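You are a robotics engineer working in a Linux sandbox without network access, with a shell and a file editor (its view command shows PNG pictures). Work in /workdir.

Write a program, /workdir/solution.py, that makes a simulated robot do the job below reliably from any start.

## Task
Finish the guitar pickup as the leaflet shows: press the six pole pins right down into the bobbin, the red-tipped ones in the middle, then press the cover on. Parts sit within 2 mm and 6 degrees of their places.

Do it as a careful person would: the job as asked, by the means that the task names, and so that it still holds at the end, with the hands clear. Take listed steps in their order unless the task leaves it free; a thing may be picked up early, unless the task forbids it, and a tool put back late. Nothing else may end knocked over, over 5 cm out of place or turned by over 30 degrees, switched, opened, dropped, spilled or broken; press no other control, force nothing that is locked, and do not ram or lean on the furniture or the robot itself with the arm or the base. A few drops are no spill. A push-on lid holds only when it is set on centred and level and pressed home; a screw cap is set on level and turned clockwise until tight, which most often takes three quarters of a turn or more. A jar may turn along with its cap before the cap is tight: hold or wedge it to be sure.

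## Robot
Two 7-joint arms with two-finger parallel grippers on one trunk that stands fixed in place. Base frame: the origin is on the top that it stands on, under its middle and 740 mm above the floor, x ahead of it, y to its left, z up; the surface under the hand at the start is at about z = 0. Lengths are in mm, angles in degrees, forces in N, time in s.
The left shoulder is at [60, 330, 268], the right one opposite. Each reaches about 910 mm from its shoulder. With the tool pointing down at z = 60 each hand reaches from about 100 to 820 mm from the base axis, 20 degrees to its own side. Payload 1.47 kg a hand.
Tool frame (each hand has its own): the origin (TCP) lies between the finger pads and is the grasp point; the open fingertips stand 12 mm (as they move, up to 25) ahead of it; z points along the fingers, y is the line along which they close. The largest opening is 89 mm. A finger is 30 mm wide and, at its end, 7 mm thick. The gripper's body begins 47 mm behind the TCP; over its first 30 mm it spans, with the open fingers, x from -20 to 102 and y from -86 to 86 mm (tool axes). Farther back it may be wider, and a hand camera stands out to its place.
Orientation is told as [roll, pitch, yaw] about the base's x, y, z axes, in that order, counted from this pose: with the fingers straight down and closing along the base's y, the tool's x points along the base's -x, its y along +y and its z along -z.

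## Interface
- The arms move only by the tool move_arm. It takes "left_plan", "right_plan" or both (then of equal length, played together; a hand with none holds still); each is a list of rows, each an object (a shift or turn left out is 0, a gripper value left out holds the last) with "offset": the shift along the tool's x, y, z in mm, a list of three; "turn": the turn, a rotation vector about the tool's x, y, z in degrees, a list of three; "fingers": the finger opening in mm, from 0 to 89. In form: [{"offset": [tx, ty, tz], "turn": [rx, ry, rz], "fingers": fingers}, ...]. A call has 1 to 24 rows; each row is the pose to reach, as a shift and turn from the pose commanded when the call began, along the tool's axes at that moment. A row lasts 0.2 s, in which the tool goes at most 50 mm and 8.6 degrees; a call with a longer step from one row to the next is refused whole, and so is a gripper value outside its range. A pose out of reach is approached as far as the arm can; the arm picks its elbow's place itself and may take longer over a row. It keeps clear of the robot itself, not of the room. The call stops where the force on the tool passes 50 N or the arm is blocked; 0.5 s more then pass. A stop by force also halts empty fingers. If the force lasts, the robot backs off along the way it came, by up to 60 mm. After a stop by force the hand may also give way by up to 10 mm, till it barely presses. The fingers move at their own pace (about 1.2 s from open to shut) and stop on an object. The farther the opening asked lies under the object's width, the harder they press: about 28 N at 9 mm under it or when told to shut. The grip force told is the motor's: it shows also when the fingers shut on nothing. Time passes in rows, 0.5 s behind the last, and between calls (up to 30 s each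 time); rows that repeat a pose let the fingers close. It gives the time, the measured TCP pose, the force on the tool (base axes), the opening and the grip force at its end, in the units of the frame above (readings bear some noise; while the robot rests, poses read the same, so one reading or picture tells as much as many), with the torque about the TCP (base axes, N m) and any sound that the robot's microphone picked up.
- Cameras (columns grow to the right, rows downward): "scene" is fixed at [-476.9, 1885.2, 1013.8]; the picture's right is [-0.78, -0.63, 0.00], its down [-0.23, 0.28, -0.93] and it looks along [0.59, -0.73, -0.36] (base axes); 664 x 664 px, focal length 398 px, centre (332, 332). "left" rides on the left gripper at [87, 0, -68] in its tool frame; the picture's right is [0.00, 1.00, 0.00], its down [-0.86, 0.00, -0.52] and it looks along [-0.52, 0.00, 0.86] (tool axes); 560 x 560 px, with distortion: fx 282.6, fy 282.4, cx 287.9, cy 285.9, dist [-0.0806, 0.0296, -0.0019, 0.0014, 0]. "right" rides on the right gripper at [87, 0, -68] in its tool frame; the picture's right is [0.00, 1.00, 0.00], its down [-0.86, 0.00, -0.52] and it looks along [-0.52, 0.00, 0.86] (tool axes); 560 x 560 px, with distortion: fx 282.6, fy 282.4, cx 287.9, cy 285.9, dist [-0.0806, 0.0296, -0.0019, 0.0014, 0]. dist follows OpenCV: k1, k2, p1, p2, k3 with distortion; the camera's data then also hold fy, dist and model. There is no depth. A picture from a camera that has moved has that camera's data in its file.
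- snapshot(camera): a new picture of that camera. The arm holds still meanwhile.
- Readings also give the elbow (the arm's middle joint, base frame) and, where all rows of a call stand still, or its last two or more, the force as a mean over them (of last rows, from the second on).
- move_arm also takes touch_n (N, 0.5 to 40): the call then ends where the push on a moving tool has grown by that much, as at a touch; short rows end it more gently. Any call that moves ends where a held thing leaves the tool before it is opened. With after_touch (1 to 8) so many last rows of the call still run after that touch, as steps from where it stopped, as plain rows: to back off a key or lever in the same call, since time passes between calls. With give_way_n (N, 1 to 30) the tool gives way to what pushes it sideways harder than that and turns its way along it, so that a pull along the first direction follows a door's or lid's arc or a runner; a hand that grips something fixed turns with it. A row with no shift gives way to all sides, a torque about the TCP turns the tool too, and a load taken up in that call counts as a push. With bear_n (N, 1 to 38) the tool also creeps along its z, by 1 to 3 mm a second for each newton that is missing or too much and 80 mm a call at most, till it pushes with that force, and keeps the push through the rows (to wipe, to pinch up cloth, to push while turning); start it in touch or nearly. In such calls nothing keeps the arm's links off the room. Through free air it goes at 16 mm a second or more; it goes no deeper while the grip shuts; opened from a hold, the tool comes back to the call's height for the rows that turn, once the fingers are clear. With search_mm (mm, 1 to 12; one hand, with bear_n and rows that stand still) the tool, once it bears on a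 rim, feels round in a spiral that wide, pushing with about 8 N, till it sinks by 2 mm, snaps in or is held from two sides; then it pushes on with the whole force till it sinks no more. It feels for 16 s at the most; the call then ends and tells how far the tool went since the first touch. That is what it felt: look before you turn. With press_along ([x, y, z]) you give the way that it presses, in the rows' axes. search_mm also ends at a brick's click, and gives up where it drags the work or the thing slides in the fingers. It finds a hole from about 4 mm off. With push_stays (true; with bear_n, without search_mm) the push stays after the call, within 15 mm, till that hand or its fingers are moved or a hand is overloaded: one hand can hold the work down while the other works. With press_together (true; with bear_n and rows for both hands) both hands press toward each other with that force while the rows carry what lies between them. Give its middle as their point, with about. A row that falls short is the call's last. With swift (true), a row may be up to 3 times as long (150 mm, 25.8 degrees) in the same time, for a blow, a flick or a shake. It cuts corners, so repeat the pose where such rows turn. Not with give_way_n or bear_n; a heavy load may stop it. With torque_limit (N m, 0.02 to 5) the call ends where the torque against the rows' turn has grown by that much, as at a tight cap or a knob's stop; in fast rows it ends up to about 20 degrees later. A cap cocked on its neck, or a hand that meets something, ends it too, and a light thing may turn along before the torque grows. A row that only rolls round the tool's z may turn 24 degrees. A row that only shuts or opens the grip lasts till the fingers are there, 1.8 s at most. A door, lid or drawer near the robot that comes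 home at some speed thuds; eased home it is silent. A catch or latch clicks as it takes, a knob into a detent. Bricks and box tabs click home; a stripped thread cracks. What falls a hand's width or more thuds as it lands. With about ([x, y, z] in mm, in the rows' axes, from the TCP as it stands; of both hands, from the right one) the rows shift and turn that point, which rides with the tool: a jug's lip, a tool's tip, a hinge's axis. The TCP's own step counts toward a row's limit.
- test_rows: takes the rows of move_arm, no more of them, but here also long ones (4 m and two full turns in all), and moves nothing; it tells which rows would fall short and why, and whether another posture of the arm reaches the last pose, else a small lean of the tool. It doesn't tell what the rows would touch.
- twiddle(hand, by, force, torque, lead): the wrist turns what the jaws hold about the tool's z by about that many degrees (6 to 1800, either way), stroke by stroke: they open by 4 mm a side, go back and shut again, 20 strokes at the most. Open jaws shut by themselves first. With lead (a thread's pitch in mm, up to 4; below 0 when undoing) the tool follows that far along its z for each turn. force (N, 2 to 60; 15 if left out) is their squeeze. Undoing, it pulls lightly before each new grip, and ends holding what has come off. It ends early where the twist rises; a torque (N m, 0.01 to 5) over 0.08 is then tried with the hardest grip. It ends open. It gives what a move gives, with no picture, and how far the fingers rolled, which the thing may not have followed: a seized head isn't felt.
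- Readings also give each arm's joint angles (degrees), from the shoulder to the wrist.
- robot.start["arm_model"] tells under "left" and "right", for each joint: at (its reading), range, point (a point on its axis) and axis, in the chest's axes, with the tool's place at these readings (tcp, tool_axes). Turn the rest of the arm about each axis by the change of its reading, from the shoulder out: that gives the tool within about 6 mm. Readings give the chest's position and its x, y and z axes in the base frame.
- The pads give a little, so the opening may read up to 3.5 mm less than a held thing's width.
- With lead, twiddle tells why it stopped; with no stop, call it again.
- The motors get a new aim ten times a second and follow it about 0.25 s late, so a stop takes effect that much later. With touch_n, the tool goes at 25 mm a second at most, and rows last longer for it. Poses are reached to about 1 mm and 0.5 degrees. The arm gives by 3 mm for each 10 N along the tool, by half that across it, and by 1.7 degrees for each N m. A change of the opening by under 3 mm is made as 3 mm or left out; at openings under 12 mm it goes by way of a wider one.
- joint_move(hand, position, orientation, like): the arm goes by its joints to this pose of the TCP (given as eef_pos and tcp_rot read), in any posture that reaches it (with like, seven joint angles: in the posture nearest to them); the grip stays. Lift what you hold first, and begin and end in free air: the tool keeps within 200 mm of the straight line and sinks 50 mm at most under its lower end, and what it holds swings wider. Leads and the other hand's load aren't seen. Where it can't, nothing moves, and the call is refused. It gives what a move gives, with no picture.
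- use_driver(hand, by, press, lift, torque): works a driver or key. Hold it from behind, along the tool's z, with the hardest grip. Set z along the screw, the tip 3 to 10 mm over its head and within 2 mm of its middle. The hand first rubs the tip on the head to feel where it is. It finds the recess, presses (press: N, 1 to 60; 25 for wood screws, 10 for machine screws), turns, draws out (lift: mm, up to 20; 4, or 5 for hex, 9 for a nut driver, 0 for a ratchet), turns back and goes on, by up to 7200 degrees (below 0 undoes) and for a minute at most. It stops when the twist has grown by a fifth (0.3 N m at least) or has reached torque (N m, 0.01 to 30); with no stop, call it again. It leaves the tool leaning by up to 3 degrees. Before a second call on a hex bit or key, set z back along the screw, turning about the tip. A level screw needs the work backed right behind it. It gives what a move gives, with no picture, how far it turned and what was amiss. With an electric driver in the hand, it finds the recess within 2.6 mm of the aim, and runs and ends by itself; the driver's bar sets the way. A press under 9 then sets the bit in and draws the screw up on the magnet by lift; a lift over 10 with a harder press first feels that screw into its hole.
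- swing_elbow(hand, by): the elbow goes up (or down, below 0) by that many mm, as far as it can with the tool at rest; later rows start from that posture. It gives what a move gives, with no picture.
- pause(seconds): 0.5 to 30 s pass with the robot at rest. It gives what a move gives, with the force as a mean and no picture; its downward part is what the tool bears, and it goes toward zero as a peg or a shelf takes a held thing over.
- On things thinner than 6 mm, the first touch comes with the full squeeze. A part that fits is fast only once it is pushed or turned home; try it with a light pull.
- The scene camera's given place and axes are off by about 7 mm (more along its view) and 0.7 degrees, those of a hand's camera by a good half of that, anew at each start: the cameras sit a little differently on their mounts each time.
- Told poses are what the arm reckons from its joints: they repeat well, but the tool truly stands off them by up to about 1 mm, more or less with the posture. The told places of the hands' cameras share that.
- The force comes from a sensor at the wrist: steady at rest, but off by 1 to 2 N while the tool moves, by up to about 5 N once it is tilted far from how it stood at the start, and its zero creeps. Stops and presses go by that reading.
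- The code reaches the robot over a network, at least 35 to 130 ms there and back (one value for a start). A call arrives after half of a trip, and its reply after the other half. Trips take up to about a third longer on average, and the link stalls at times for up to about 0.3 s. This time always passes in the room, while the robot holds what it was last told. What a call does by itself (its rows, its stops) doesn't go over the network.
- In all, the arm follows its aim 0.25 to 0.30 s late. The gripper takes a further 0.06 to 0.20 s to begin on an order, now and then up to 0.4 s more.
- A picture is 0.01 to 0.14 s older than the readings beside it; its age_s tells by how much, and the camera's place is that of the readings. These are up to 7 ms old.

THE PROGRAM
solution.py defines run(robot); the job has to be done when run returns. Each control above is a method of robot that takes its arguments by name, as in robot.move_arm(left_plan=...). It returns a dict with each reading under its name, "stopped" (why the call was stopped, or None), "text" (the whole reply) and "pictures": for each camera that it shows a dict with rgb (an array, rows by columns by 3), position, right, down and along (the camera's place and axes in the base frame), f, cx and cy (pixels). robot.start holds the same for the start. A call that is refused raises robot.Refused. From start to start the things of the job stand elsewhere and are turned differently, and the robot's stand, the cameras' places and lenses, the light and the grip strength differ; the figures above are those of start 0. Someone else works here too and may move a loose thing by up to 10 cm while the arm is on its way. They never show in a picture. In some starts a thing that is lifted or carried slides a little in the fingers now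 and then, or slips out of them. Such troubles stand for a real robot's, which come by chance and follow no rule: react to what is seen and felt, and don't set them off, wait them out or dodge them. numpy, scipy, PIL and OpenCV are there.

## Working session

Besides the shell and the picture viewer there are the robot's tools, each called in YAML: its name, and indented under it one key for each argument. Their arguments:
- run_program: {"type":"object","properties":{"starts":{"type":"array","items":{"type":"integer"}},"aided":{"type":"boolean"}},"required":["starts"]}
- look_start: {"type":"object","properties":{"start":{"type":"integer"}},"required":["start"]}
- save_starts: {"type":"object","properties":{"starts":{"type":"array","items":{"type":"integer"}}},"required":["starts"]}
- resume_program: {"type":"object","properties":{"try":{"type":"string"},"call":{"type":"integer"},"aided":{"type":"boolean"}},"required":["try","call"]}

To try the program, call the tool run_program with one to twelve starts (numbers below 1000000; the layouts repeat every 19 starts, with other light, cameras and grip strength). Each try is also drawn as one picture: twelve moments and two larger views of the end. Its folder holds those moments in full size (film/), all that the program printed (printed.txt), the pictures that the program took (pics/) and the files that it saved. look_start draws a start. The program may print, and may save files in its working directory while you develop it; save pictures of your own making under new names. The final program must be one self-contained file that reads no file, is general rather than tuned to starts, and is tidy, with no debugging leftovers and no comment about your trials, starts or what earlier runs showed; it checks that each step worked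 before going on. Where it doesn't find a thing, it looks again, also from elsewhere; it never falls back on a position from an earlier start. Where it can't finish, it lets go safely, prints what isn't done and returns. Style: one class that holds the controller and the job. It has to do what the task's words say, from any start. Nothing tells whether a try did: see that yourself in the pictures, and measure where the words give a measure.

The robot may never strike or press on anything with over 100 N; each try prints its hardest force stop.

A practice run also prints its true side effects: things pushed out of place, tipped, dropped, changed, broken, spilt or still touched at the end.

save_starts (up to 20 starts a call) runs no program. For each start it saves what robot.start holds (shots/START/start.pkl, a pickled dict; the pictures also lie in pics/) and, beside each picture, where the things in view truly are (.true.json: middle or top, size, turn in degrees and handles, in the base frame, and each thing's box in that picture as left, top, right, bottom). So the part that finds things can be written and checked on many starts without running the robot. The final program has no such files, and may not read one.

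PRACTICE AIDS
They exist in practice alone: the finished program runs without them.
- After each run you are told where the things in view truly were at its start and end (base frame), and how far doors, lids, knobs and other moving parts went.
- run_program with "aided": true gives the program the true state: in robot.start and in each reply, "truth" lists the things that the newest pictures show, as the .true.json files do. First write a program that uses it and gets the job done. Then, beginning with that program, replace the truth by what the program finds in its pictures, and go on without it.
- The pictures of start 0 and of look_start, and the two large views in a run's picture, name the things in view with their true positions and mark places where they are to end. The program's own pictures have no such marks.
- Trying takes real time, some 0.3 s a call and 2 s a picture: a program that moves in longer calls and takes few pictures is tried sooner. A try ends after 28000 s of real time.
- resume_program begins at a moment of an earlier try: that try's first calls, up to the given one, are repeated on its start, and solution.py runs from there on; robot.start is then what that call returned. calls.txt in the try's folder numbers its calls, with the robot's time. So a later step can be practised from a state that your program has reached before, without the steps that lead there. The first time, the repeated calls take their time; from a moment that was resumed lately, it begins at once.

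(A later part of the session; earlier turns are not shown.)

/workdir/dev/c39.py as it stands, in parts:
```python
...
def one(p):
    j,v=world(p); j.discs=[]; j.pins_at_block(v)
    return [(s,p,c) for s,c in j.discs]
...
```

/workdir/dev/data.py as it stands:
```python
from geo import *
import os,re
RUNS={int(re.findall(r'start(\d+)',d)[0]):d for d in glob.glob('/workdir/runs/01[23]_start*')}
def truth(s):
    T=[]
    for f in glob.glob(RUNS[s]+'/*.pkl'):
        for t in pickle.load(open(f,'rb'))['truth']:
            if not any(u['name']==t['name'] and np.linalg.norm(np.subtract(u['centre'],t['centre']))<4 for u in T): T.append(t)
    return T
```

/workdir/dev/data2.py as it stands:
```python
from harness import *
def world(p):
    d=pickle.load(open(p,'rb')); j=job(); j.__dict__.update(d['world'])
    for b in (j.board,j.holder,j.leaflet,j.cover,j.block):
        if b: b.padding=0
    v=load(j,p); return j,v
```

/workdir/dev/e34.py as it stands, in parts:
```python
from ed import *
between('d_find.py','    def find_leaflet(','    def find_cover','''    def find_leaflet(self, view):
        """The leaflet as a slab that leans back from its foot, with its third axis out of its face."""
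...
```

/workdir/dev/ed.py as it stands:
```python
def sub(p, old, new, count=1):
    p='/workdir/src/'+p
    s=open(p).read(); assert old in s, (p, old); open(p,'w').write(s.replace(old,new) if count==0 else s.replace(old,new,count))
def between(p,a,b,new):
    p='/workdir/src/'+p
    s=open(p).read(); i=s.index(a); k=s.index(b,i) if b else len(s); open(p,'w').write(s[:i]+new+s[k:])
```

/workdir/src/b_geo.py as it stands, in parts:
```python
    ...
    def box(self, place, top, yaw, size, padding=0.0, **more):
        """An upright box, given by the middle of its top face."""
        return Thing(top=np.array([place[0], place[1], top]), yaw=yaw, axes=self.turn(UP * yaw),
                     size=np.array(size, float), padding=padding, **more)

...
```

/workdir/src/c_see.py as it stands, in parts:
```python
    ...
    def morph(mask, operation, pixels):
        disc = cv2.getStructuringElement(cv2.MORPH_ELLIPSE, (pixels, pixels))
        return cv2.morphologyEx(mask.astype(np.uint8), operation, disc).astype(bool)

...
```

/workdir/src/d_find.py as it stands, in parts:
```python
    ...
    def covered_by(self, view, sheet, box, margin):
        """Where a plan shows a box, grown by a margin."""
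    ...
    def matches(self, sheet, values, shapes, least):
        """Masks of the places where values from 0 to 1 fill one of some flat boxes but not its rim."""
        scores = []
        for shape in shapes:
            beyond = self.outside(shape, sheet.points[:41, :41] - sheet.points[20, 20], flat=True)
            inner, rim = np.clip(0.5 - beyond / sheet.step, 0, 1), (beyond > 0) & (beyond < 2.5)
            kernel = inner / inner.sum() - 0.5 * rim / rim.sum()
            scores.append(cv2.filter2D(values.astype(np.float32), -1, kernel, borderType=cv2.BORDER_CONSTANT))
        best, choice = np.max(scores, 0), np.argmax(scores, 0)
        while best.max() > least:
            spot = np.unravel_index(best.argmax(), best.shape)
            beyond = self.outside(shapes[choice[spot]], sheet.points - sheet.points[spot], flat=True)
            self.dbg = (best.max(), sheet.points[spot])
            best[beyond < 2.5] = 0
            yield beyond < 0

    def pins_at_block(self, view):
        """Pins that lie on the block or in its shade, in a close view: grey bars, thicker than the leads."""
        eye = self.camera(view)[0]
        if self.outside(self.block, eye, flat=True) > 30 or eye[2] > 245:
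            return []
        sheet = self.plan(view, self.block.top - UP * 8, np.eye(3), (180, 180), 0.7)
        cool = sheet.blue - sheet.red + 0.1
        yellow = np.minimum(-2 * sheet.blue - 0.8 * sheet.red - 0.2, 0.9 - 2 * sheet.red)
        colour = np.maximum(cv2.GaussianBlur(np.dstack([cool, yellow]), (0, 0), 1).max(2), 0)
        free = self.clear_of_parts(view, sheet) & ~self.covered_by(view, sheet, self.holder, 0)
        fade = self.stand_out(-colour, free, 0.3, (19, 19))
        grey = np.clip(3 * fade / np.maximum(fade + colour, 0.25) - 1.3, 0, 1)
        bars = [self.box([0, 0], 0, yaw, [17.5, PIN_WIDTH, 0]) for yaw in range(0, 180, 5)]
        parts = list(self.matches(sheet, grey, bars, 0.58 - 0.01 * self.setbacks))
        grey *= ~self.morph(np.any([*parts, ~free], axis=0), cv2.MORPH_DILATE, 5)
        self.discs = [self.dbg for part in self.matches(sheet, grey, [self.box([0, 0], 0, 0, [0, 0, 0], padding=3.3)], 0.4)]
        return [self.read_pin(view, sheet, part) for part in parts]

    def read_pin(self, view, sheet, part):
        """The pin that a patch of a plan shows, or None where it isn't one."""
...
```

```bash
cd /workdir; cat src/g_grasp.py src/h_job.py
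```

```text
    # ------------------------------------------------------------------ taking and laying down

    def grip_at(self, point, rot, opening, cost, **more):
        """A way to take something, with a point of the fingers (tool frame: contact) put at a place."""
        contact = more.pop("contact", [0, 0, self.fingertip(opening)])
        return Thing(position=point - rot @ contact, rot=rot, opening=opening, cost=cost, **more)

    def flat_grips(self, pin):
        """Ways to take a lying pin from above: by its sides or its ends, askew or off centre if need be."""
        length, floor = pin.size[0], pin.top - UP * (PIN_WIDTH - 1.3)
        for turned, width, depth, skews, reach in ((0, PIN_WIDTH, length, (0, -11, 11, -22, 22), 18),
                                                   (90, length, PIN_WIDTH, (0, -8, 8, -16, 16, -24, 24), 12)):
            for skew, play, slide, flip in product(skews, (7, 3.5), range(-reach, reach + 1, 3), (0, 180)):
                rot = self.attitude(pin.yaw + turned + skew + flip)
                opening = width * np.cos(np.radians(skew)) + depth * np.sin(np.radians(abs(skew))) + play
                cost = 0.04 * abs(slide) + (skew / 18) ** 2 + turned / 150 + (7 - play) / 7
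                yield self.grip_at(floor + slide * rot[:, 0], rot, opening, cost, width=width, skew=skew)

    def leaning_grips(self, pin):
        """The way, if any, to take a lying pin by its upper end with the corners of the fingers."""
        if pin.pointed and abs((pin.yaw - LEAN_YAW + 180) % 360 - 180) < 30:
            corner = pin.top + pin.axes[:, 0] * (pin.size[0] / 2 - 5) - UP * (PIN_WIDTH - 1.3)
            yield self.grip_at(corner, self.attitude(pin.yaw, LEAN), 14, 0, contact=[-15, 0, TIP], width=PIN_WIDTH)

    def upright_grips(self, pin):
        """Ways to take a standing pin by its top."""
        for yaw, slide in product(range(0, 360, 30), (0, -9, 9)):
            rot, cost = self.attitude(pin.yaw + yaw), abs(slide) / 9 + 0.3 * bool(yaw % 90)
            yield self.grip_at(pin.top - UP * 6 + slide * rot[:, 0], rot, 14, cost, width=PIN_WIDTH)

    def best_grip(self, hand, grips, boxes, least):
        """The grip with the most room and the least cost that the arm can reach; after setbacks, by some chance."""
        def room(grip, shift=0.0):
            return min(self.room(grip.position + shift, grip.rot, width, boxes) for width in (grip.opening, grip.width))

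        best, strains = Thing(rating=np.inf), {}
        costs = [(grip.cost + 0.3 * self.setbacks * self.chance.random(), grip) for grip in grips]
        for cost, grip in sorted(costs, key=lambda pair: pair[0]):
            if cost - 3 >= best.rating:
                break
            grip.room = room(grip)
            grip.rating = cost - min(grip.room, 3)
            if grip.room >= least and grip.rating < best.rating:
                key = (grip.rot.tobytes(), *grip.position // 15)
                if key not in strains:
                    strains[key] = max(0.0, self.trouble(hand, grip.position, grip.rot) - 1)
                grip.rating += strains[key] / 4
                best = min(best, grip, key=lambda one: one.rating)
        if best.rating == np.inf:
            return None
        along = best.rot[:, 0] * [1, 1, 0]
        best.aside = max(along, -along, key=lambda way: room(best, 2 * way))
        return best

    def take(self, hand, grip, part, name, to_floor=False, lie=0.0):
        """Shut the fingers on a part, which can be laid down again at the tilt lie."""
        if not grip:
            raise RuntimeError(f"there is no room to take the {name}")
        self.come_above(hand, grip.position, grip.rot)
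        self.grip(hand, grip.opening)
        self.descend(hand, grip.position, grip.rot, 11)
        for shift in (0.0, 1.5, 3.0):
            position = grip.position + shift * grip.aside
            if shift:
                self.go(hand, position + UP * 13, step=3)
            early = self.feel(hand, position - UP * (3.0 if to_floor else 0.0))
            if early is None or early < (4.8 if to_floor else 2.0):
                break
        else:
            raise RuntimeError(f"the fingers met something beside the {name}")
        self.send(hand, [{"fingers": max(0.0, grip.width - 10)}])
        self.send(hand, [{}])
        if abs(self.opening(hand) - grip.width) > 2.5:
            self.send(hand, [{"fingers": float(grip.opening)}])
            raise RuntimeError(f"the fingers didn't get the {name}")
        position, rot = self.pose(hand)
        foot = (part.top - UP * part.size[2] - position) @ rot * [1, 0, 1]
        self.held = Thing(name=name, hand=hand, width=self.opening(hand), foot=foot, lie=lie)
        self.tried = [place for place in self.tried if self.apart(place, part.top) > 12]

    def release(self, by):
        held, self.held = self.held, None
        self.send(held.hand, [{"fingers": min(89.0, held.width + by)}])

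    def lay_down(self, yaws, tilt=0.0):
        """Lay the held part on a free spot, with the hand at the first of these yaws that it can reach."""
        hand = self.held.hand
        for yaw, spot in product([*yaws, *(LEAN_YAW + np.array([0, 180, 90, -90]))], self.free_spots()):
            rot = self.attitude(yaw, tilt)
            position = spot - rot @ self.held.foot
            position -= UP * self.lowest(position, rot)
            if self.room(position, rot, 30, [*self.hindrances(), self.board]) > 10 and self.trouble(hand, position, rot) < 6:
                break
        self.come_above(hand, position, rot)
        self.last_place = spot
        self.go(hand, position + UP * 32, rot)
        self.feel(hand, position - UP * 2)
        if self.held.name == "cover":
            self.bear(hand, 3, 5)
        self.release(9)
        self.go(hand, self.pose(hand)[0] + UP * 20, step=8)
        self.lift(hand)

    def shoves(self, hand, pin, rating):
        """Shifts of the block that give a grip on a pin with a clearly better rating, the best first."""
        block, plans = self.block, []
        grid = np.array(list(product(np.linspace(-0.5, 0.5, 27), np.linspace(-0.5, 0.5, 15), [0])))
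        for distance, way in product((20, 30), (*block.axes.T[:2], *-block.axes.T[:2])):
            self.block = self.box(block.top + way * distance, block.top[2], block.yaw, BLOCK)
            face = self.block.top + grid * BLOCK @ block.axes.T
            others = filter(None, (self.holder, self.cover, pin, *self.loose))
            if (min(self.outside(box, face, flat=True).min() for box in others) > 2
                    and np.linalg.norm(self.shoved + way * distance) < 42):
                grip = self.best_grip(hand, self.flat_grips(pin), self.obstacles(pin.top[2] - PIN_WIDTH), 1.0)
                if grip and grip.rating < rating - 1:
                    plans.append((grip.rating + distance / 60, distance, way))
        self.block = block
        return [plan[1:] for plan in sorted(plans, key=lambda plan: plan[0])]

    def shove_block(self, hand, pin, rating):
        """Slide the block a little away from a pin, if that helps; whether it was done."""
        for distance, way in self.shoves(hand, pin, rating):
            behind = self.block.top - way * (np.abs(way @ self.block.axes) @ BLOCK / 2 + 11) - UP * 5
            grips = [self.grip_at(behind, self.attitude(self.heading(way) + side), 0, 0, width=0) for side in (90, -90)]
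            push = self.best_grip("left", grips, self.obstacles(BOARD[2]), 2.0)
            if push:
                self.come_above("left", push.position, push.rot)
                self.grip("left", 0)
                self.descend("left", push.position, push.rot, 0)
                self.go("left", push.position + way * (distance + 8), step=3, touch_n=25)
                self.go("left", self.pose("left")[0] - way * 4)
                self.shoved, self.tried = self.shoved + way * distance, []
                self.measure_block()
                return True
        return False
    # ------------------------------------------------------------------ the pins

    def fetch_pin(self, kind):
        """Get a pin upright into the left hand, its tapered end down."""
        stood_at = None
        for _ in range(10):
            pin, hand = self.locate_pin(kind)
            if not pin.standing:
                stood_at = self.turn_pin(hand, pin)
                continue
            grip = self.best_grip(hand, self.upright_grips(pin), self.obstacles(self.holder.top[2] - 1), 0.0)
            self.take(hand, grip, pin, kind + " pin", lie=LEAN * (hand == "left"))
            stood_up = stood_at is not None and self.apart(pin.top, stood_at) < 20
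            right_way_up = kind == "red" or self.in_holder(pin.top) or stood_up
            if hand == "left" and right_way_up:
                return
            self.lay_down([], self.held.lie)
            stood_at = self.last_place if right_way_up else None
        raise RuntimeError(f"the {kind} pin doesn't come to stand")

    def turn_pin(self, hand, pin):
        """Stand a lying pin up and tell where or, failing that, get it to lie more handily."""
        name = pin.kind + " pin"
        if hand == "left" and not pin.pointed:
            pin = self.tell_ends(pin)
        boxes = self.obstacles(pin.top[2] - PIN_WIDTH)
        grip = hand == "left" and self.best_grip(hand, self.leaning_grips(pin), boxes, 5.0)
        if grip:
            self.take(hand, grip, pin, name, to_floor=True, lie=LEAN)
            self.lay_down([LEAN_YAW], LEAN - 90)
            return self.last_place
        grip = self.best_grip(hand, self.flat_grips(pin), boxes, 1.0)
        rating = grip.rating if grip else np.inf
        if rating > 0 and self.shove_block(hand, pin, rating):
            return None
        if not grip and self.setbacks > 2:
            grip = self.best_grip(hand, self.flat_grips(pin), boxes, -1.5)
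        self.take(hand, grip, pin, name, to_floor=True)
        yaw = LEAN_YAW + self.heading(grip.rot[:, 1]) - 90 - pin.yaw - grip.skew
        self.lay_down([yaw, yaw + 20, yaw - 20] if pin.pointed else [yaw, yaw + 180])
        return None

    def easiest(self, place, contact, turns):
        """The easiest of some yaws, counted from the bobbin's, to put a point of the left hand at a place."""
        def cost(turn):
            rot = self.attitude(self.block.yaw + turn)
            position = place - rot @ contact
            crowding = max(0, 20 - self.room(position, rot, 14, self.hindrances()))
            return self.trouble("left", position, rot) + crowding - 0.3 * rot[1, 1]
        return min(turns, key=cost)

    def come_over(self, target, contact, turns):
        """Measure the block and bring a point of the left hand high over target(); the pose to go down to."""
        self.measure_block([self.block.yaw + self.easiest(target(), contact, turns)])
        rot = self.attitude(self.block.yaw + self.easiest(target(), contact, turns))
        position = target() - rot @ contact
        self.come_above("left", position, rot)
        return position, rot

    def probes(self, rot):
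        """Level shifts in a honeycomb round the aim, the likeliest first; a part may slide along the fingers."""
        cells = [1.4 * np.array([i + j % 2 / 2, j * 0.87, 0]) for i, j in product(range(-3, 4), range(-2, 3))]
        cells.sort(key=lambda cell: np.hypot(cell[0] / 1.4, cell[1]))
        return [self.aim + rot @ cell for cell in cells[:21]]

    def feed(self, position, rot, least, full):
        """Lower the held part from a pose at the mouth of its seat, probing round it; whether it went in."""
        def depth():
            return position[2] - self.pose("left")[0][2]

        self.descend("left", position + self.aim, rot, 8)
        for count, shift in enumerate(self.probes(rot)):
            if count:
                self.go("left", self.pose("left")[0] + UP * (depth() + 3), step=4)
                self.go("left", position + shift + UP * 3, rot)
            if self.feel("left", position + shift - UP * (full + 7), 3.0) is None:
                return False
            if depth() < full:
                self.bear("left", 7, 12)
                if 3 < depth() < full:
                    self.bear("left", 10, 12)
                self.bear("left", 1, 4)
            if self.apart(self.pose("left")[0], position + shift) > 1 + least / 2:
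                return False
            if depth() >= least:
                self.aim += 0.4 * (self.pose("left")[0] - position - self.aim) * [1, 1, 0]
                return True
        return False

    def set_down(self, target, least, full):
        """Feed the held part to its seat at target() and let go of it there."""
        if not self.feed(*self.come_over(target, self.held.foot, (0, 180)), least, full):
            raise RuntimeError(f"the {self.held.name} doesn't find its seat")
        self.last_place = None
        self.release(9)
        self.go("left", self.pose("left")[0] + UP * 20, step=8)

    def ready_press(self, target, home, opening, turns):
        """Bring the fingertips over target(); the pose in which they have it down at the height home."""
        self.lift("left")
        self.grip("left", opening)
        return self.come_over(lambda: np.array([*target()[:2], home]), [0, 0, TIP], turns)

    def touch(self, name, position, rot):
        """Lower the fingertips on a part; how far it stands over its home."""
        self.descend("left", position, rot, 18)
        early = self.feel("left", position - UP * 3)
        if early is None:
            raise RuntimeError(f"the fingers don't feel the {name}")
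        return early - 3

    def press(self, position, proud):
        """Press on the touched part till it snaps; whether it is home."""
        snapped = False
        for force in (22, 30, 38):
            self.bear("left", force, 16)
            snapped |= "snap" in self.now["text"]
            left_over = self.pose("left")[0][2] - position[2]
            if snapped and left_over < 1.2:
                break
        self.bear("left", 1, 6)
        self.lift("left")
        return proud < 1.2 or (snapped and left_over < 2.5)

    def brush_bobbin(self):
        """Sweep the shut fingers across the bobbin, just over the pins that are home, to roll a stray one off."""
        home = [(HOLES[index], PIN_LENGTH[kind]) for index, kind in ORDER if (index, kind) not in self.to_do]
        rot = self.attitude(self.block.yaw + self.easiest(self.bobbin().top, [0, 0, TIP], (0, 180)))
        across = self.block.axes[:, 1] * self.chance.choice((-1, 1))
        self.lift("left")
        self.grip("left", 0)
        for along in (-35.5, 35.5, -25, 25, -14.5, 14.5, 0):
            height = max((length for place, length in home if abs(place - along) < 19), default=BOBBIN[2])
            middle = self.block.top + along * self.block.axes[:, 0] + UP * (height + TIP + 1.3)
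            self.come_above("left", middle - 26 * across, rot)
            self.descend("left", middle - 26 * across, rot, 0)
            self.go("left", middle + 6 * across, step=2, touch_n=7)
            self.go("left", self.pose("left")[0] - 3 * across)

    def fit_pin(self, index, kind):
        if not self.filled[index]:
            self.fetch_pin(kind)
            self.set_down(lambda: self.hole(index), 4.5, 7.0)
        beside = np.sign(HOLES[index]) * 2.5     # keeps the fingers off the pin's neighbour
        position, rot = self.ready_press(lambda: self.hole(index) + beside * self.block.axes[:, 0],
                                         self.block.top[2] + PIN_LENGTH[kind], 0, (90, -90))
        if not self.filled[index]:
            raise RuntimeError(f"the {kind} pin isn't in its hole")
        if not self.press(position, self.touch(kind + " pin", position, rot)):
            self.brush_bobbin()
            raise RuntimeError(f"the {kind} pin doesn't snap home")

    # ------------------------------------------------------------------ the cover

    def locate_cover(self):
        """The cover seen from close by, with how it lies, and the hand for it."""
        rough = (cover and cover.top for cover in map(self.find_cover, self.overviews()))
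        for top in chain([self.last_place, self.cover and self.cover.top], rough):
            if top is not None:
                hand = self.hand_for(top)
                view = self.look(hand, top, 200)
                cover = view and self.find_cover(view)
                if cover and np.linalg.norm((cover.top - top)[:2]) > 20:
                    hand = self.hand_for(cover.top)
                    view = self.look(hand, cover.top, 200)
                    cover = view and self.find_cover(view)
                if cover:
                    self.tried.append(cover.top)
                    return self.read_cover(view, cover), hand
        raise RuntimeError("the cover is not to be seen")

    def read_cover(self, view, outline):
        """How the cover lies: upright, inverted, on its side, or askew over an edge."""
        along, across = outline.axes.T[:2]
        middle = self.come_to_rest(view, outline.top, COVER[2])
        floors = [self.floor(middle + u * along + v * across) for u, v in product((-32, -4, 4, 32), (-4, 4))]
        floor = min(floors[2:6])
        if floor < max(floors) and floor < self.bobbin().top[2]:
            return self.box(middle, np.mean(floors) + COVER[2], outline.yaw, COVER, lie="askew")
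        best = (0.6, "side", floor + COVER[1], None)
        for lie, level in (("upright", floor + COVER[2]), ("inverted", floor + 1.5)):
            score, holes = self.find_holes(view, self.lift_to(view, outline.top, level), outline.axes, 5)
            misfit = abs(np.polyfit(HOLES, holes @ along, 1)[0] - 1)
            if misfit < 0.03 and score > best[0]:
                best = (score, lie, floor + COVER[2], holes)
        _, lie, top, holes = best
        if holes is None:
            lie = "side" if outline.size[1] < 19 else "askew"
            return self.box(self.lift_to(view, outline.top, top), top, outline.yaw, COVER, lie=lie)
        return self.box(holes.mean(0), top, self.heading(HOLES @ holes), COVER, lie=lie)

    def closed_side(self, hand, cover):
        """The direction in which the face with the holes points, of a cover that lies on its side."""
        scores = []
        for sign in (1, -1):
            out = sign * cover.axes[:, 1]
            view = self.look(hand, cover.top + 85 * out, 190, [self.heading(-out)], tilt=-5)
            face = cover.top + out * COVER[2] / 2 - UP * COVER[1] / 2
            scores.append(view and self.find_holes(view, face, np.c_[cover.axes[:, 0], UP], 3)[0] or 0)
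            if scores[-1] > 0.7:
                return out
        return cover.axes[:, 1] * (1 if scores[0] > scores[1] else -1)

    def cover_grips(self, cover):
        """Ways to take the cover from above: by its long sides or, at a cost, by its ends."""
        sides = COVER[2] if cover.lie == "side" else COVER[1]
        for turned, width, slides in ((0, sides, range(-24, 25, 8)), (90, COVER[0], range(-12, 13, 4))):
            for flip, slide, depth, play in product((0, 180), slides, (9, 6), (16, 8)):
                rot = self.attitude(cover.yaw + turned + flip)
                cost = abs(slide) / 20 + (9 - depth) / 4 + (16 - play) / 16 + turned / 40
                yield self.grip_at(cover.top + slide * rot[:, 0] - UP * depth, rot, width + play, cost, width=width)

    def rolling_grips(self, cover, ways):
        """Ways to take the cover by its ends, so that a lean of the hand turns one of these ways up."""
        width = COVER[2] if cover.lie == "side" else COVER[1]
        for way, tilt in product(ways, (-14, 0)):
            corner = cover.top - way * width / 2 - UP * 10
            yield self.grip_at(corner, self.attitude(self.heading(-way), tilt), 84, (tilt + 14) / 14,
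                               contact=[-14, 0, self.fingertip(COVER[0])], width=COVER[0])

    def fetch_cover(self):
        """Get the cover upright into the left hand."""
        for _ in range(6):
            cover, hand = self.locate_cover()
            self.cover, grip = None, None
            boxes = self.obstacles(0)
            if hand == "left" and cover.lie in ("side", "inverted"):
                ways = [self.closed_side(hand, cover)] if cover.lie == "side" else [cover.axes[:, 1], -cover.axes[:, 1]]
                grip = self.best_grip(hand, self.rolling_grips(cover, ways), boxes, 2.0)
            rolling = bool(grip)
            grip = grip or self.best_grip(hand, self.cover_grips(cover), boxes, 0.5)
            self.take(hand, grip, cover, "cover")
            if rolling:
                self.lay_down([LEAN_YAW], LEAN)
            elif grip.width == COVER[0]:
                self.lay_down([LEAN_YAW, LEAN_YAW + 180])
            elif hand == "right" or cover.lie != "upright":
                self.lay_down([LEAN_YAW + 90, LEAN_YAW - 90])
            else:
                return
        raise RuntimeError("the cover doesn't come to lie upright")

    def fit_cover(self):
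        """Set the cover on and press it home; one that sits wrong is taken off again."""
        if not self.covered:
            self.fetch_cover()
            self.set_down(lambda: self.bobbin().top, 8.0, 10.5)
        position, rot = self.ready_press(lambda: self.bobbin().top, COVER_HOME, 13, (0, 180))
        if not self.covered:
            raise RuntimeError("the cover isn't on the bobbin")
        proud = self.touch("cover", position, rot)
        self.cover_home = proud < 6 and self.press(position, proud)
        if not self.cover_home:
            cover = self.box(self.block.top, COVER_HOME + proud, self.block.yaw, COVER, lie="upright")
            self.take("left", self.best_grip("left", self.cover_grips(cover), self.hindrances(), 2.0), cover, "cover")
            raise RuntimeError("the cover doesn't snap home")

    # ------------------------------------------------------------------ the job

    def clear_hands(self):
        """Lift both hands and lay down what is still held."""
        for hand in HANDS:
            self.lift(hand)
        if self.held:
            self.lay_down([LEAN_YAW], self.held.lie)

    def work(self):
        """Do what is left of the job, beginning with a fresh look at the scene."""
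        self.clear_hands()
        if not self.board:
            for hand in HANDS:
                self.go(hand, np.array([300, self.pose(hand)[0][1], 320]))
        self.survey()
        view = self.measure_block()
        stuck = self.setbacks % 4 == 3 and not any(self.filled[index] for index, _ in self.to_do)
        if self.to_do and self.setbacks and (stuck or self.stray_on_bobbin(view)):
            self.brush_bobbin()
            self.measure_block()
        self.to_do.sort(key=lambda step: not self.filled[step[0]])
        while self.to_do:
            self.fit_pin(*self.to_do[0])
            self.to_do, self.setbacks, self.tried = self.to_do[1:], 0, []
            if not self.to_do:
                self.check_pins()
        self.loose = []
        self.fit_cover()

    def check_pins(self):
        self.measure_block()
        self.to_do = [step for step in ORDER if not self.filled[step[0]]]

    def run(self):
        while not self.cover_home and self.setbacks < 12:
            try:
                self.work()
            except (RuntimeError, self.robot.Refused) as trouble:
                print(f"Looking again: {trouble}.")
                self.setbacks += 1
                if self.to_do and self.setbacks % 2 == 0:
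                    hard = self.to_do[0][1]
                    self.to_do.sort(key=lambda step: step[1] == hard)
        for _ in range(2):
            with suppress(RuntimeError, self.robot.Refused):
                self.clear_hands()
        if not self.cover_home:
            print(f"Not done: {len(self.to_do)} pins and the cover are not pressed home.")


def run(robot):
    PickupJob(robot).run()
```

```bash
cd /workdir; cat src/z_debug.py dev/harness.py dev/build.sh dev/ed.py dev/brief.sh; ls runs | tail -30; df -h /workdir | tail -1
```

```text
# ---- development tracing
import pickle, time
np.set_printoptions(precision=1, suppress=True, linewidth=200)
class Traced(PickupJob):
    n = 0
    def log(self, *a):
        with open("trace.txt", "a") as f: print("%6.1f" % self.now["t"], *a, file=f)
    def state(self, hand, tag):
        l = self.now
        extra = [x for x in l["text"].split("\n") if x.startswith(("heard", "hand out")) or "reach" in x]
        self.log("   ", tag, hand[0], l[hand + "_eef_pos"], l[hand + "_tcp_rot"], "F", l[hand + "_contact_force"], "op", l[hand + "_opening"], (l["stopped"] or "").replace("the force on the tool changed by as much as was asked", "TOUCH").replace(" (left hand)", "").replace("stopped in ", "").split("; the comm")[0][:110], extra or "")
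    def send(self, hand, rows, **o):
        try: return super().send(hand, rows, **o)
        finally: self.state(hand, "mv%d%s" % (len(rows), "".join(" %s=%s" % (k[:4], v) for k, v in {**o, **{k: v for k, v in rows[0].items() if k == "fingers"}}.items() if k != "press_along")))
    def swing(self, hand, position, rot, joints):
        try: return super().swing(hand, position, rot, joints)
        finally: self.state(hand, "swing")
    def develop(self, hand, picture):
        if not hasattr(self, "held"): return super().develop(hand, picture)
        self.n += 1; self.log("pic", self.n, *moved())
        pickle.dump({"pic": dict(picture), "hand": hand, "truth": TRUTH[0], "world": {k: getattr(self, k) for k in ("mounts", "casts", "board", "holder", "block", "cover", "leaflet", "held")}}, open("p%03d.pkl" % self.n, "wb"))
        return super().develop(hand, picture)
def brief(x):
    if isinstance(x, Thing): return "<" + " ".join("%s=%s" % (k, brief(v)) for k, v in vars(x).items() if k not in ("axes", "rot", "image", "focal", "dist", "centre", "size")) + ">"
    if isinstance(x, (tuple, list)): return "(" + ", ".join(map(brief, x)) + ")" if len(x) < 5 else "[%d]" % len(x)
    if isinstance(x, np.ndarray): return str(x) if x.ndim == 1 else "R"
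    if isinstance(x, (float, np.floating)): return "%.2f" % x
    return "" if callable(x) or hasattr(x, "__next__") else str(x)
def traced(name):
    def call(self, *a, **k):
        try: r = getattr(PickupJob, name)(self, *a, **k)
        except Exception as e:
            self.log(name, "RAISED", e); raise
        self.log(name, brief([x for x in a if not isinstance(x, list)]), "->", brief(r), *([self.mounts[a[0]].round(2).tolist()] if name == "calibrate" else [brief(self.block), [round(float(self.hole_light(r, i)), 2) for i in range(6)]] if name == "measure_block" else []))
        return r
    setattr(Traced, name, call)
for name in "survey locate_pin best_grip take lay_down shove_block feel feed touch brush_bobbin stray_on_bobbin press fit_pin locate_cover closed_side fit_cover measure_block find_leaflet bluntness tell_ends".split(): traced(name)
TRUTH, KNOWN = [None], []
def moved():
    out = []
    for t in TRUTH[0] or []:
        if not any(u["name"] == t["name"] and np.linalg.norm(np.subtract(u["centre"], t["centre"])) < 2.5 for u in KNOWN):
            KNOWN.append(t); out.append("%s%s y%d t%d;" % (t["name"][:5] if "pickup" not in t["name"][:6] else t["name"][7:11], [int(c) for c in t["centre"]], t["yaw"], t["tilt"]))
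    return out
def spy(robot):
    snap = robot.snapshot
    def snapshot(**k):
        r = snap(**k); TRUTH[0] = r.get("truth"); return r
    robot.snapshot = snapshot
SABOTAGE = 0
if SABOTAGE:
    plain_feed, DONE, RNG = Traced.feed, set(), [None]
    def feed(self, position, rot, least, full):
        RNG[0] = RNG[0] or np.random.default_rng(int(abs(self.robot.start["left_eef_pos"][1] * 10)))
        key, rng = len(self.to_do), RNG[0]
        if key in DONE or key not in (5, 3, 1, 0): return plain_feed(self, position, rot, least, full)
        DONE.add(key)
        off = np.r_[rng.uniform(-4, 4, 2), rng.uniform(3, 25)]
        self.go("left", position + off, rot, step=10); self.log("SABOTAGE", off)
        self.release(9); self.robot.pause(seconds=1)
        raise RuntimeError("dropped on purpose")
    Traced.feed = feed
def run(robot):
    spy(robot)
    job = Traced(robot); t = time.process_time()
    try: job.run()
    finally:
        job.log("END", job.mounts, "cpu", time.process_time() - t)
    try:
        job.look("left", job.block.top, 260)
        job.log("FINAL", [(t["name"][:5], t["centre"], t["tilt"]) for t in TRUTH[0] or []])
    except Exception as e: job.log("no final look", e)
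import sys,glob,pickle,re,numpy as np,cv2,time
np.set_printoptions(precision=2,suppress=True,linewidth=200)
src=''.join(open(f).read() for f in sorted(glob.glob('/workdir/src/[a-y]_*.py')))
exec(compile(src,'sol','exec'))
from data import RUNS,truth
def job():
    j=PickupJob.__new__(PickupJob); j.mounts={h:np.zeros(6) for h in('left','right')}; j.casts={h:np.zeros(2,np.float32) for h in('left','right')}; j.setbacks=0; return j
def load(j,f): d=pickle.load(open(f,'rb')); v=j.develop(d.get('hand','left'),d['pic']); v.rgb=d['pic']['rgb']; v.truth=d['truth']; return v
def tile(ims,cols,name='t1'):
    h=max(i.shape[0] for i in ims); w=max(i.shape[1] for i in ims)
    ims=[np.pad(i if i.ndim==3 else np.dstack([i]*3),((0,h-i.shape[0]+2),(0,w-i.shape[1]+2),(0,0))) for i in ims]
    while len(ims)%cols: ims.append(ims[0]*0)
    cv2.imwrite(f'/workdir/pics/{name}.png',np.vstack([np.hstack(ims[i:i+cols]) for i in range(0,len(ims),cols)]).clip(0,255).astype(np.uint8)[:,:,::-1])
def rgb(j,v,pts): return cv2.remap(v.rgb,j.project(v,pts).astype(np.float32),None,cv2.INTER_LINEAR)
#!/bin/sh
cd /workdir/src; if [ "$1" = final ]; then cat [a-y]_*.py > ../solution.py; else cat [a-z]_*.py > ../solution.py; fi; python3 -m py_compile ../solution.py; wc -l ../solution.py
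def sub(p, old, new, count=1):
    p='/workdir/src/'+p
    s=open(p).read(); assert old in s, (p, old); open(p,'w').write(s.replace(old,new) if count==0 else s.replace(old,new,count))
def between(p,a,b,new):
    p='/workdir/src/'+p
    s=open(p).read(); i=s.index(a); k=s.index(b,i) if b else len(s); open(p,'w').write(s[:i]+new+s[k:])
#!/bin/sh
# brief.sh run [from to]
awk -v a=${2:-0} -v b=${3:-1e9} '$1>=a && $1<=b' /workdir/runs/$1/trace.txt | grep -E "RAISED|heard|pic [0-9]+ .|locate_|best_grip|feed|blunt|shove|calib|FINAL|END|left the|${4:-zzzz}" | sed -e 's/  */ /g' -e 's/standing=False//g' -e 's/(<hand=left[^)]*)//' | cut -c1-${W:-170}
028_start115
028_start116
028_start120
028_start99
029_start105
029_start123
029_start126
029_start127
030_start200
030_start201
030_start202
032_start200
033_start200
034_start200
035_start105
035_start123
035_start126
035_start127
036_start128
036_start129
036_start130
036_start131
036_start132
036_start133
036_start134
036_start135
036_start136
036_start137
036_start138
036_start139
/dev/vda        252G  8.2G   74G  10% /
```

```bash
cd /workdir/dev; export OMP_NUM_THREADS=1 OPENBLAS_NUM_THREADS=1; sed -i 's/    j,v=world(p); j.discs=\[\]; j.pins_at_block(v)/    j,v=world(p); j.discs=[]\n    if not j.holder: return []\n    j.pins_at_block(v)/' c39.py; time python3 c39.py
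```

```text
[0.88 0.87 0.87 0.78 0.71 0.71 0.71 0.7  0.66 0.61 0.61 0.6  0.6  0.6  0.6  0.6  0.59 0.59 0.59 0.59 0.57 0.57 0.57 0.56 0.56 0.56 0.56 0.55 0.55 0.55 0.55 0.55 0.54 0.54 0.54 0.54 0.53 0.53 0.53
 0.53]
[(np.float32(0.8590603), array([253.6,  70.7,  27. ]))]
[(np.float32(0.85922605), array([253.6,  70.7,  27. ]))]
[(np.float32(0.8775478), array([253.6,  70.7,  27. ]))]
[(np.float32(0.84226894), array([253.6,  71.4,  27. ]))]
real	2m5.988s
user	3m33.045s
sys	0m31.767s
```

View /workdir/pics/t1.png

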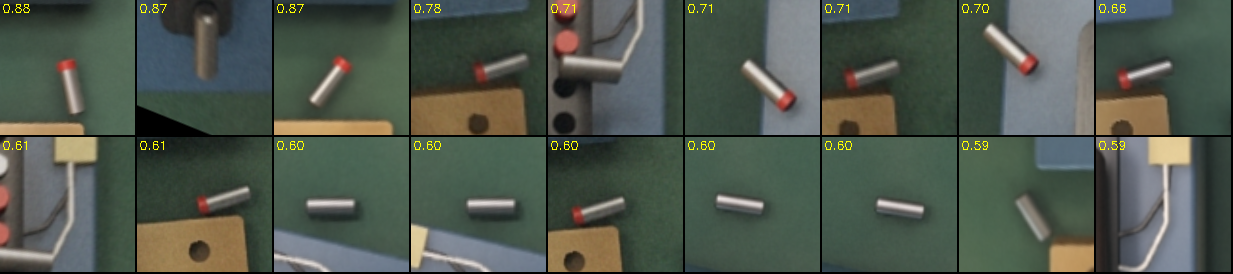

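```bash
cd /workdir/dev; export OMP_NUM_THREADS=1 OPENBLAS_NUM_THREADS=1; python3 - <<'E'
from ed import *
sub('d_find.py',"            self.dbg = (best.max(), sheet.points[spot])\n","")
between('d_find.py',"        grey *= ~self.morph(np.any([*parts","        return [self.read_pin(view, sheet, part) for part in parts]",
"""        taken = self.morph(np.any([*parts, ~free], axis=0), cv2.MORPH_DILATE, 5)
        grey *= self.covered_by(view, sheet, self.block, 0) & ~taken
        parts += self.matches(sheet, grey, [self.box([0, 0], 0, 0, [0, 0, 0], padding=3.3)], 0.75)
""")
sub('d_find.py','"""Pins that lie on the block or in its shade, in a close view: grey bars, thicker than the leads."""','"""Pins on the block or in its shade, in a close view: grey bars or discs, thicker than the leads."""')
E
W=200 sh brief.sh 036_start132 0 1e9 take | grep -nE "RAISED|locate_pin|shove|best_grip|pic [0-9]+ ." | head -70
```

```text
1: 9.8 pic 1 clamp[256, -210, 29] y-110 t0; plain[229, -53, 22] y-91 t0; plain[228, -101, 22] y-91 t0; red-t[229, -77, 23] y-91 t0; red-t[338, -134, 13] y-110 t90; plain[272, -11, 3] y69 t90; plain[301,
2: 38.3 locate_pin (red) -> (<top=[228.7 -75.7 32. ] yaw=90.17 padding=0.00 kind=red standing=True>, left)
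3: 38.3 best_grip (left, , 0.00) -> <position=[228.7 -75.7 50.3] opening=14 cost=0.00 width=6.00 room=5.90 rating=-3.00 aside=[ 0. -1. 0.]>
5: 56.9 pic 12 red-t[280, -140, 129] y-127 t9;
7: 75.9 pic 13 red-t[255, -215, 47] y-127 t1;
9: 91.9 pic 14 red-t[255, -215, 42] y-126 t0;
10: 95.2 locate_pin (red) -> (<top=[ 337.6 -133. 16. ] yaw=158.53 padding=0.00 kind=red  pointed=True>, left)
11: 95.2 best_grip (left, , 5.00) -> None
12: 95.2 best_grip (left, , 1.00) -> <position=[ 337.6 -133. 35.6] opening=13.00 cost=0.00 width=6.00 skew=0 room=11.30 rating=-3.00 aside=[ 0.9 -0.4 0. ]>
14: 133.0 pic 16 red-t[345, 338, 3] y170 t90;
15: 133.0 locate_pin (red) -> (<top=[344.8 339. 6. ] yaw=81.02 padding=0.00 kind=red  pointed=True>, left)
16: 133.0 best_grip (left, , 5.00) -> <position=[348.1 360.1 24.3] opening=14 cost=0 width=6.00 room=153.80 rating=-3.00 aside=[ 0.1 0.4 -0. ]>
18: 168.0 pic 17 red-t[344, 337, 10] y-115 t0;
19: 168.0 locate_pin (red) -> (<top=[344.7 337.3 19. ] yaw=90.06 padding=0.00 kind=red standing=True>, left)
20: 168.0 best_grip (left, , 0.00) -> <position=[344.7 337.3 37.3] opening=14 cost=0.00 width=6.00 room=142.87 rating=-3.00 aside=[ 0. -1. 0.]>
23: 204.7 pic 19 red-t[258, -205, 47] y-123 t0;
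25: 219.9 pic 20 red-t[258, -205, 42] y-123 t1;
26: 222.8 locate_pin (plain) -> (<top=[228.4 -51.5 30. ] yaw=90.06 padding=0.00 kind=plain standing=True>, left)
27: 222.8 best_grip (left, , 0.00) -> <position=[228.4 -51.5 48.3] opening=14 cost=0.00 width=6.00 room=29.89 rating=-3.00 aside=[-0. 1. -0.]>
29: 240.9 pic 22 plain[280, -141, 130] y-110 t9;
31: 263.5 pic 23 plain[251, -225, 47] y-111 t1;
33: 278.8 pic 24 plain[251, -225, 41] y-111 t0;
34: 281.4 locate_pin (plain) -> (<top=[ 228.4 -100.2 30. ] yaw=90.14 padding=0.00 kind=plain standing=True>, left)
35: 281.4 best_grip (left, , 0.00) -> <position=[ 228.4 -100.2 48.3] opening=14 cost=0.00 width=6.00 room=20.43 rating=-3.00 aside=[-0. 1. -0.]>
38: 318.9 pic 27 plain[262, -195, 48] y-110 t1;
40: 334.5 pic 28 plain[262, -195, 41] y-110 t1;
41: 336.7 locate_pin (plain) -> (<top=[300.8 -78.2 16. ] yaw=31.55 padding=0.00 kind=plain  pointed=False>, left)
42: 336.7 best_grip (left, , 5.00) -> None
43: 336.7 best_grip (left, , 1.00) -> <position=[300.8 -78.2 35.6] opening=13.00 cost=0.00 width=6.00 skew=0 room=3.00 rating=-3.00 aside=[ 0.9 0.5 -0. ]>
45: 369.5 pic 30 plain[344, 339, 3] y169 t90;
46: 369.5 locate_pin (plain) -> (<top=[344.5 339.8 6. ] yaw=79.35 padding=0.00 kind=plain  pointed=False>, left)
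49: 391.9 best_grip (left, , 5.00) -> <position=[348.3 359.9 24.3] opening=14 cost=0 width=6.00 room=155.00 rating=-3.00 aside=[ 0.1 0.4 -0. ]>
51: 430.6 pic 33 plain[344, 337, 9] y-144 t0;
52: 430.6 locate_pin (plain) -> (<top=[344.1 337. 17. ] yaw=90.05 padding=0.00 kind=plain standing=True>, left)
53: 430.6 best_grip (left, , 0.00) -> <position=[344.1 337. 35.3] opening=14 cost=0.00 width=6.00 room=142.28 rating=-3.00 aside=[ 0. -1. 0.]>
56: 466.9 pic 35 plain[248, -235, 47] y-153 t0;
58: 482.5 pic 36 plain[248, -235, 41] y-153 t0;
59: 485.3 locate_pin (plain) -> (<top=[271.7 -10.2 6. ] yaw=157.72 padding=0.00 kind=plain  pointed=False>, left)
60: 485.3 best_grip (left, , 5.00) -> None
61: 485.3 best_grip (left, , 1.00) -> None
62: 485.3 best_grip (left, , 1.00) -> None
63: 485.3 best_grip (left, , 1.00) -> None
64: 485.3 best_grip (left, , 1.00) -> None
65: 485.3 best_grip (left, , 1.00) -> None
66: 485.3 best_grip (left, , 1.00) -> None
67: 485.3 best_grip (left, , 1.00) -> None
68: 485.3 best_grip (left, , 1.00) -> None
69: 485.3 shove_block (left, <top=[271.7 -10.2 6. ] yaw=157.72 padding=0.00 kind=plain  pointed=False>, inf) -> False
70: 485.3 take RAISED there is no room to take the plain pin
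71: 485.3 fit_pin RAISED there is no room to take the plain pin
72: 611.8 locate_pin (plain) -> (<top=[272.7 -12.1 6. ] yaw=157.65 padding=0.00 kind=plain  pointed=False>, right)
73: 611.8 best_grip (right, , 1.00) -> None
74: 611.8 best_grip (right, , 1.00) -> None
75: 611.8 best_grip (right, , 1.00) -> None
76: 611.8 best_grip (right, , 1.00) -> None
77: 611.8 best_grip (right, , 1.00) -> None
78: 611.8 best_grip (right, , 1.00) -> None
79: 611.8 best_grip (right, , 1.00) -> None
80: 611.8 best_grip (right, , 1.00) -> None
81: 611.8 shove_block (right, <top=[272.7 -12.1 6. ] yaw=157.65 padding=0.00 kind=plain  pointed=False>, inf) -> False
82: 611.8 take RAISED there is no room to take the plain pin
83: 611.8 fit_pin RAISED there is no room to take the plain pin
84: 692.1 locate_pin (plain) -> (<top=[272. -10.7 6. ] yaw=160.07 padding=0.00 kind=plain  pointed=False>, left)
85: 692.1 best_grip (left, , 5.00) -> None
86: 692.1 best_grip (left, , 1.00) -> None
87: 692.1 best_grip (left, , 1.00) -> None
88: 692.1 best_grip (left, , 1.00) -> None
89: 692.1 best_grip (left, , 1.00) -> None
90: 692.1 best_grip (left, , 1.00) -> None
91: 692.1 best_grip (left, , 1.00) -> None
```

```bash
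cd /workdir/dev; export OMP_NUM_THREADS=1 OPENBLAS_NUM_THREADS=1; awk '$1>=480 && $1<=900' ../runs/036_start132/trace.txt | grep -v "None$" | cut -c1-190 | grep -vE "swing|mv[0-9]+ l" | head -50; cat c37.py
```

```text
 481.2 press ([ 247.  -236.1   73.3], 6.00) -> True
 482.5 pic 36 plain[248, -235, 41] y-153 t0;
 485.3 pic 37
 485.3 locate_pin (plain) -> (<top=[271.7 -10.2   6. ] yaw=157.72 padding=0.00 kind=plain standing=False pointed=False>, left)
 485.3 tell_ends (<top=[271.7 -10.2   6. ] yaw=157.72 padding=0.00 kind=plain standing=False pointed=False>) -> <top=[271.7 -10.2   6. ] yaw=157.72 padding=0.00 kind=plain standing=False poi
 485.3 shove_block (left, <top=[271.7 -10.2   6. ] yaw=157.72 padding=0.00 kind=plain standing=False pointed=False>, inf) -> False
 485.3 take RAISED there is no room to take the plain pin
 485.3 fit_pin RAISED there is no room to take the plain pin
 518.0 pic 38
 519.7 pic 39
 519.7 find_leaflet (<hand=left position=[ 200.4 -202.9  383.9]>) -> <top=[ 512.2 -306.7  137.1] padding=0.00>
 527.1 pic 40
 531.9 pic 41
 531.9 measure_block () -> <hand=left position=[ 259.1 -206.2  235.7]> <top=[ 256.2 -208.8   32. ] yaw=70.54 padding=0.00> [0.73, 0.67, 0.56, 0.76, 0.92, -0.69]
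 531.9 stray_on_bobbin (<hand=left position=[ 259.1 -206.2  235.7]>) -> False
 537.9 pic 42
 544.9 pic 43
 546.8 pic 44
 549.6 pic 45
 587.2 pic 46
 608.0 pic 47
 611.8 pic 48
 611.8 locate_pin (plain) -> (<top=[272.7 -12.1   6. ] yaw=157.65 padding=0.00 kind=plain standing=False pointed=False>, right)
 611.8 shove_block (right, <top=[272.7 -12.1   6. ] yaw=157.65 padding=0.00 kind=plain standing=False pointed=False>, inf) -> False
 611.8 take RAISED there is no room to take the plain pin
 611.8 fit_pin RAISED there is no room to take the plain pin
 643.2     mv4 r [348.8, -9.2, 136.2] [-0.1, 7.8, -0.1] F [0.3, 0.3, -0.8] op 88.8  
 648.7 pic 49
 651.2 pic 50
 651.2 find_leaflet (<hand=left position=[ 200.7 -201.8  383.6]>) -> <top=[ 510.5 -307.6  137.1] padding=0.00>
 659.5 pic 51
 664.8 pic 52
 664.8 measure_block () -> <hand=left position=[ 261.1 -203.9  235.7]> <top=[ 256.9 -209.1   32. ] yaw=70.64 padding=0.00> [0.79, 0.69, 0.55, 0.75, 0.93, -0.77]
 664.8 stray_on_bobbin (<hand=left position=[ 261.1 -203.9  235.7]>) -> False
 667.3 pic 53
 671.1 pic 54
 680.1 pic 55
 687.6 pic 56
 692.1 pic 57
 692.1 locate_pin (plain) -> (<top=[272.  -10.7   6. ] yaw=160.07 padding=0.00 kind=plain standing=False pointed=False>, left)
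 692.1 tell_ends (<top=[272.  -10.7   6. ] yaw=160.07 padding=0.00 kind=plain standing=False pointed=False>) -> <top=[272.  -10.7   6. ] yaw=160.07 padding=0.00 kind=plain standing=False poi
 692.1 shove_block (left, <top=[272.  -10.7   6. ] yaw=160.07 padding=0.00 kind=plain standing=False pointed=False>, inf) -> False
 692.1 take RAISED there is no room to take the plain pin
 692.1 fit_pin RAISED there is no room to take the plain pin
 725.5 pic 58
 727.6 pic 59
 727.6 find_leaflet (<hand=left position=[ 199.7 -203.   383.8]>) -> <top=[ 511.5 -304.8  137.1] padding=0.00>
 735.7 pic 60
 740.8 pic 61
 740.8 measure_block () -> <hand=left position=[ 261.1 -204.1  236. ]> <top=[ 256.9 -208.5   32. ] yaw=70.59 padding=0.00> [0.77, 0.67, 0.56, 0.75, 0.94, -0.78]
from data2 import *
run,c,lo,hi=sys.argv[1],np.array(eval(sys.argv[2]),float),int(sys.argv[3]),int(sys.argv[4])
ims=[]
for n in range(lo,hi):
    p='/workdir/runs/%s/p%03d.pkl'%(run,n); j,v=world(p); eye=j.camera(v)[0]
    if j.held or j.apart(eye,c)>140 or eye[2]>310: continue
    sheet=j.plan(v,c,np.eye(3),(70,70),0.35)
    if not sheet.seen.all(): continue
    im=np.ascontiguousarray(rgb(j,v,sheet.points)); cv2.putText(im,'%d %s'%(n,(eye-c).astype(int)),(2,12),0,0.4,(255,255,0),1)
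    ims+=[im,(j.steeliness(sheet)*600+220).clip(0,255)]
    print(n,[(x.top,x.kind,x.standing,round(x.yaw)) for x in j.find_pins(v) if j.apart(x.top,c)<30])
    if len(ims)>=12: break
tile(ims,6)
```

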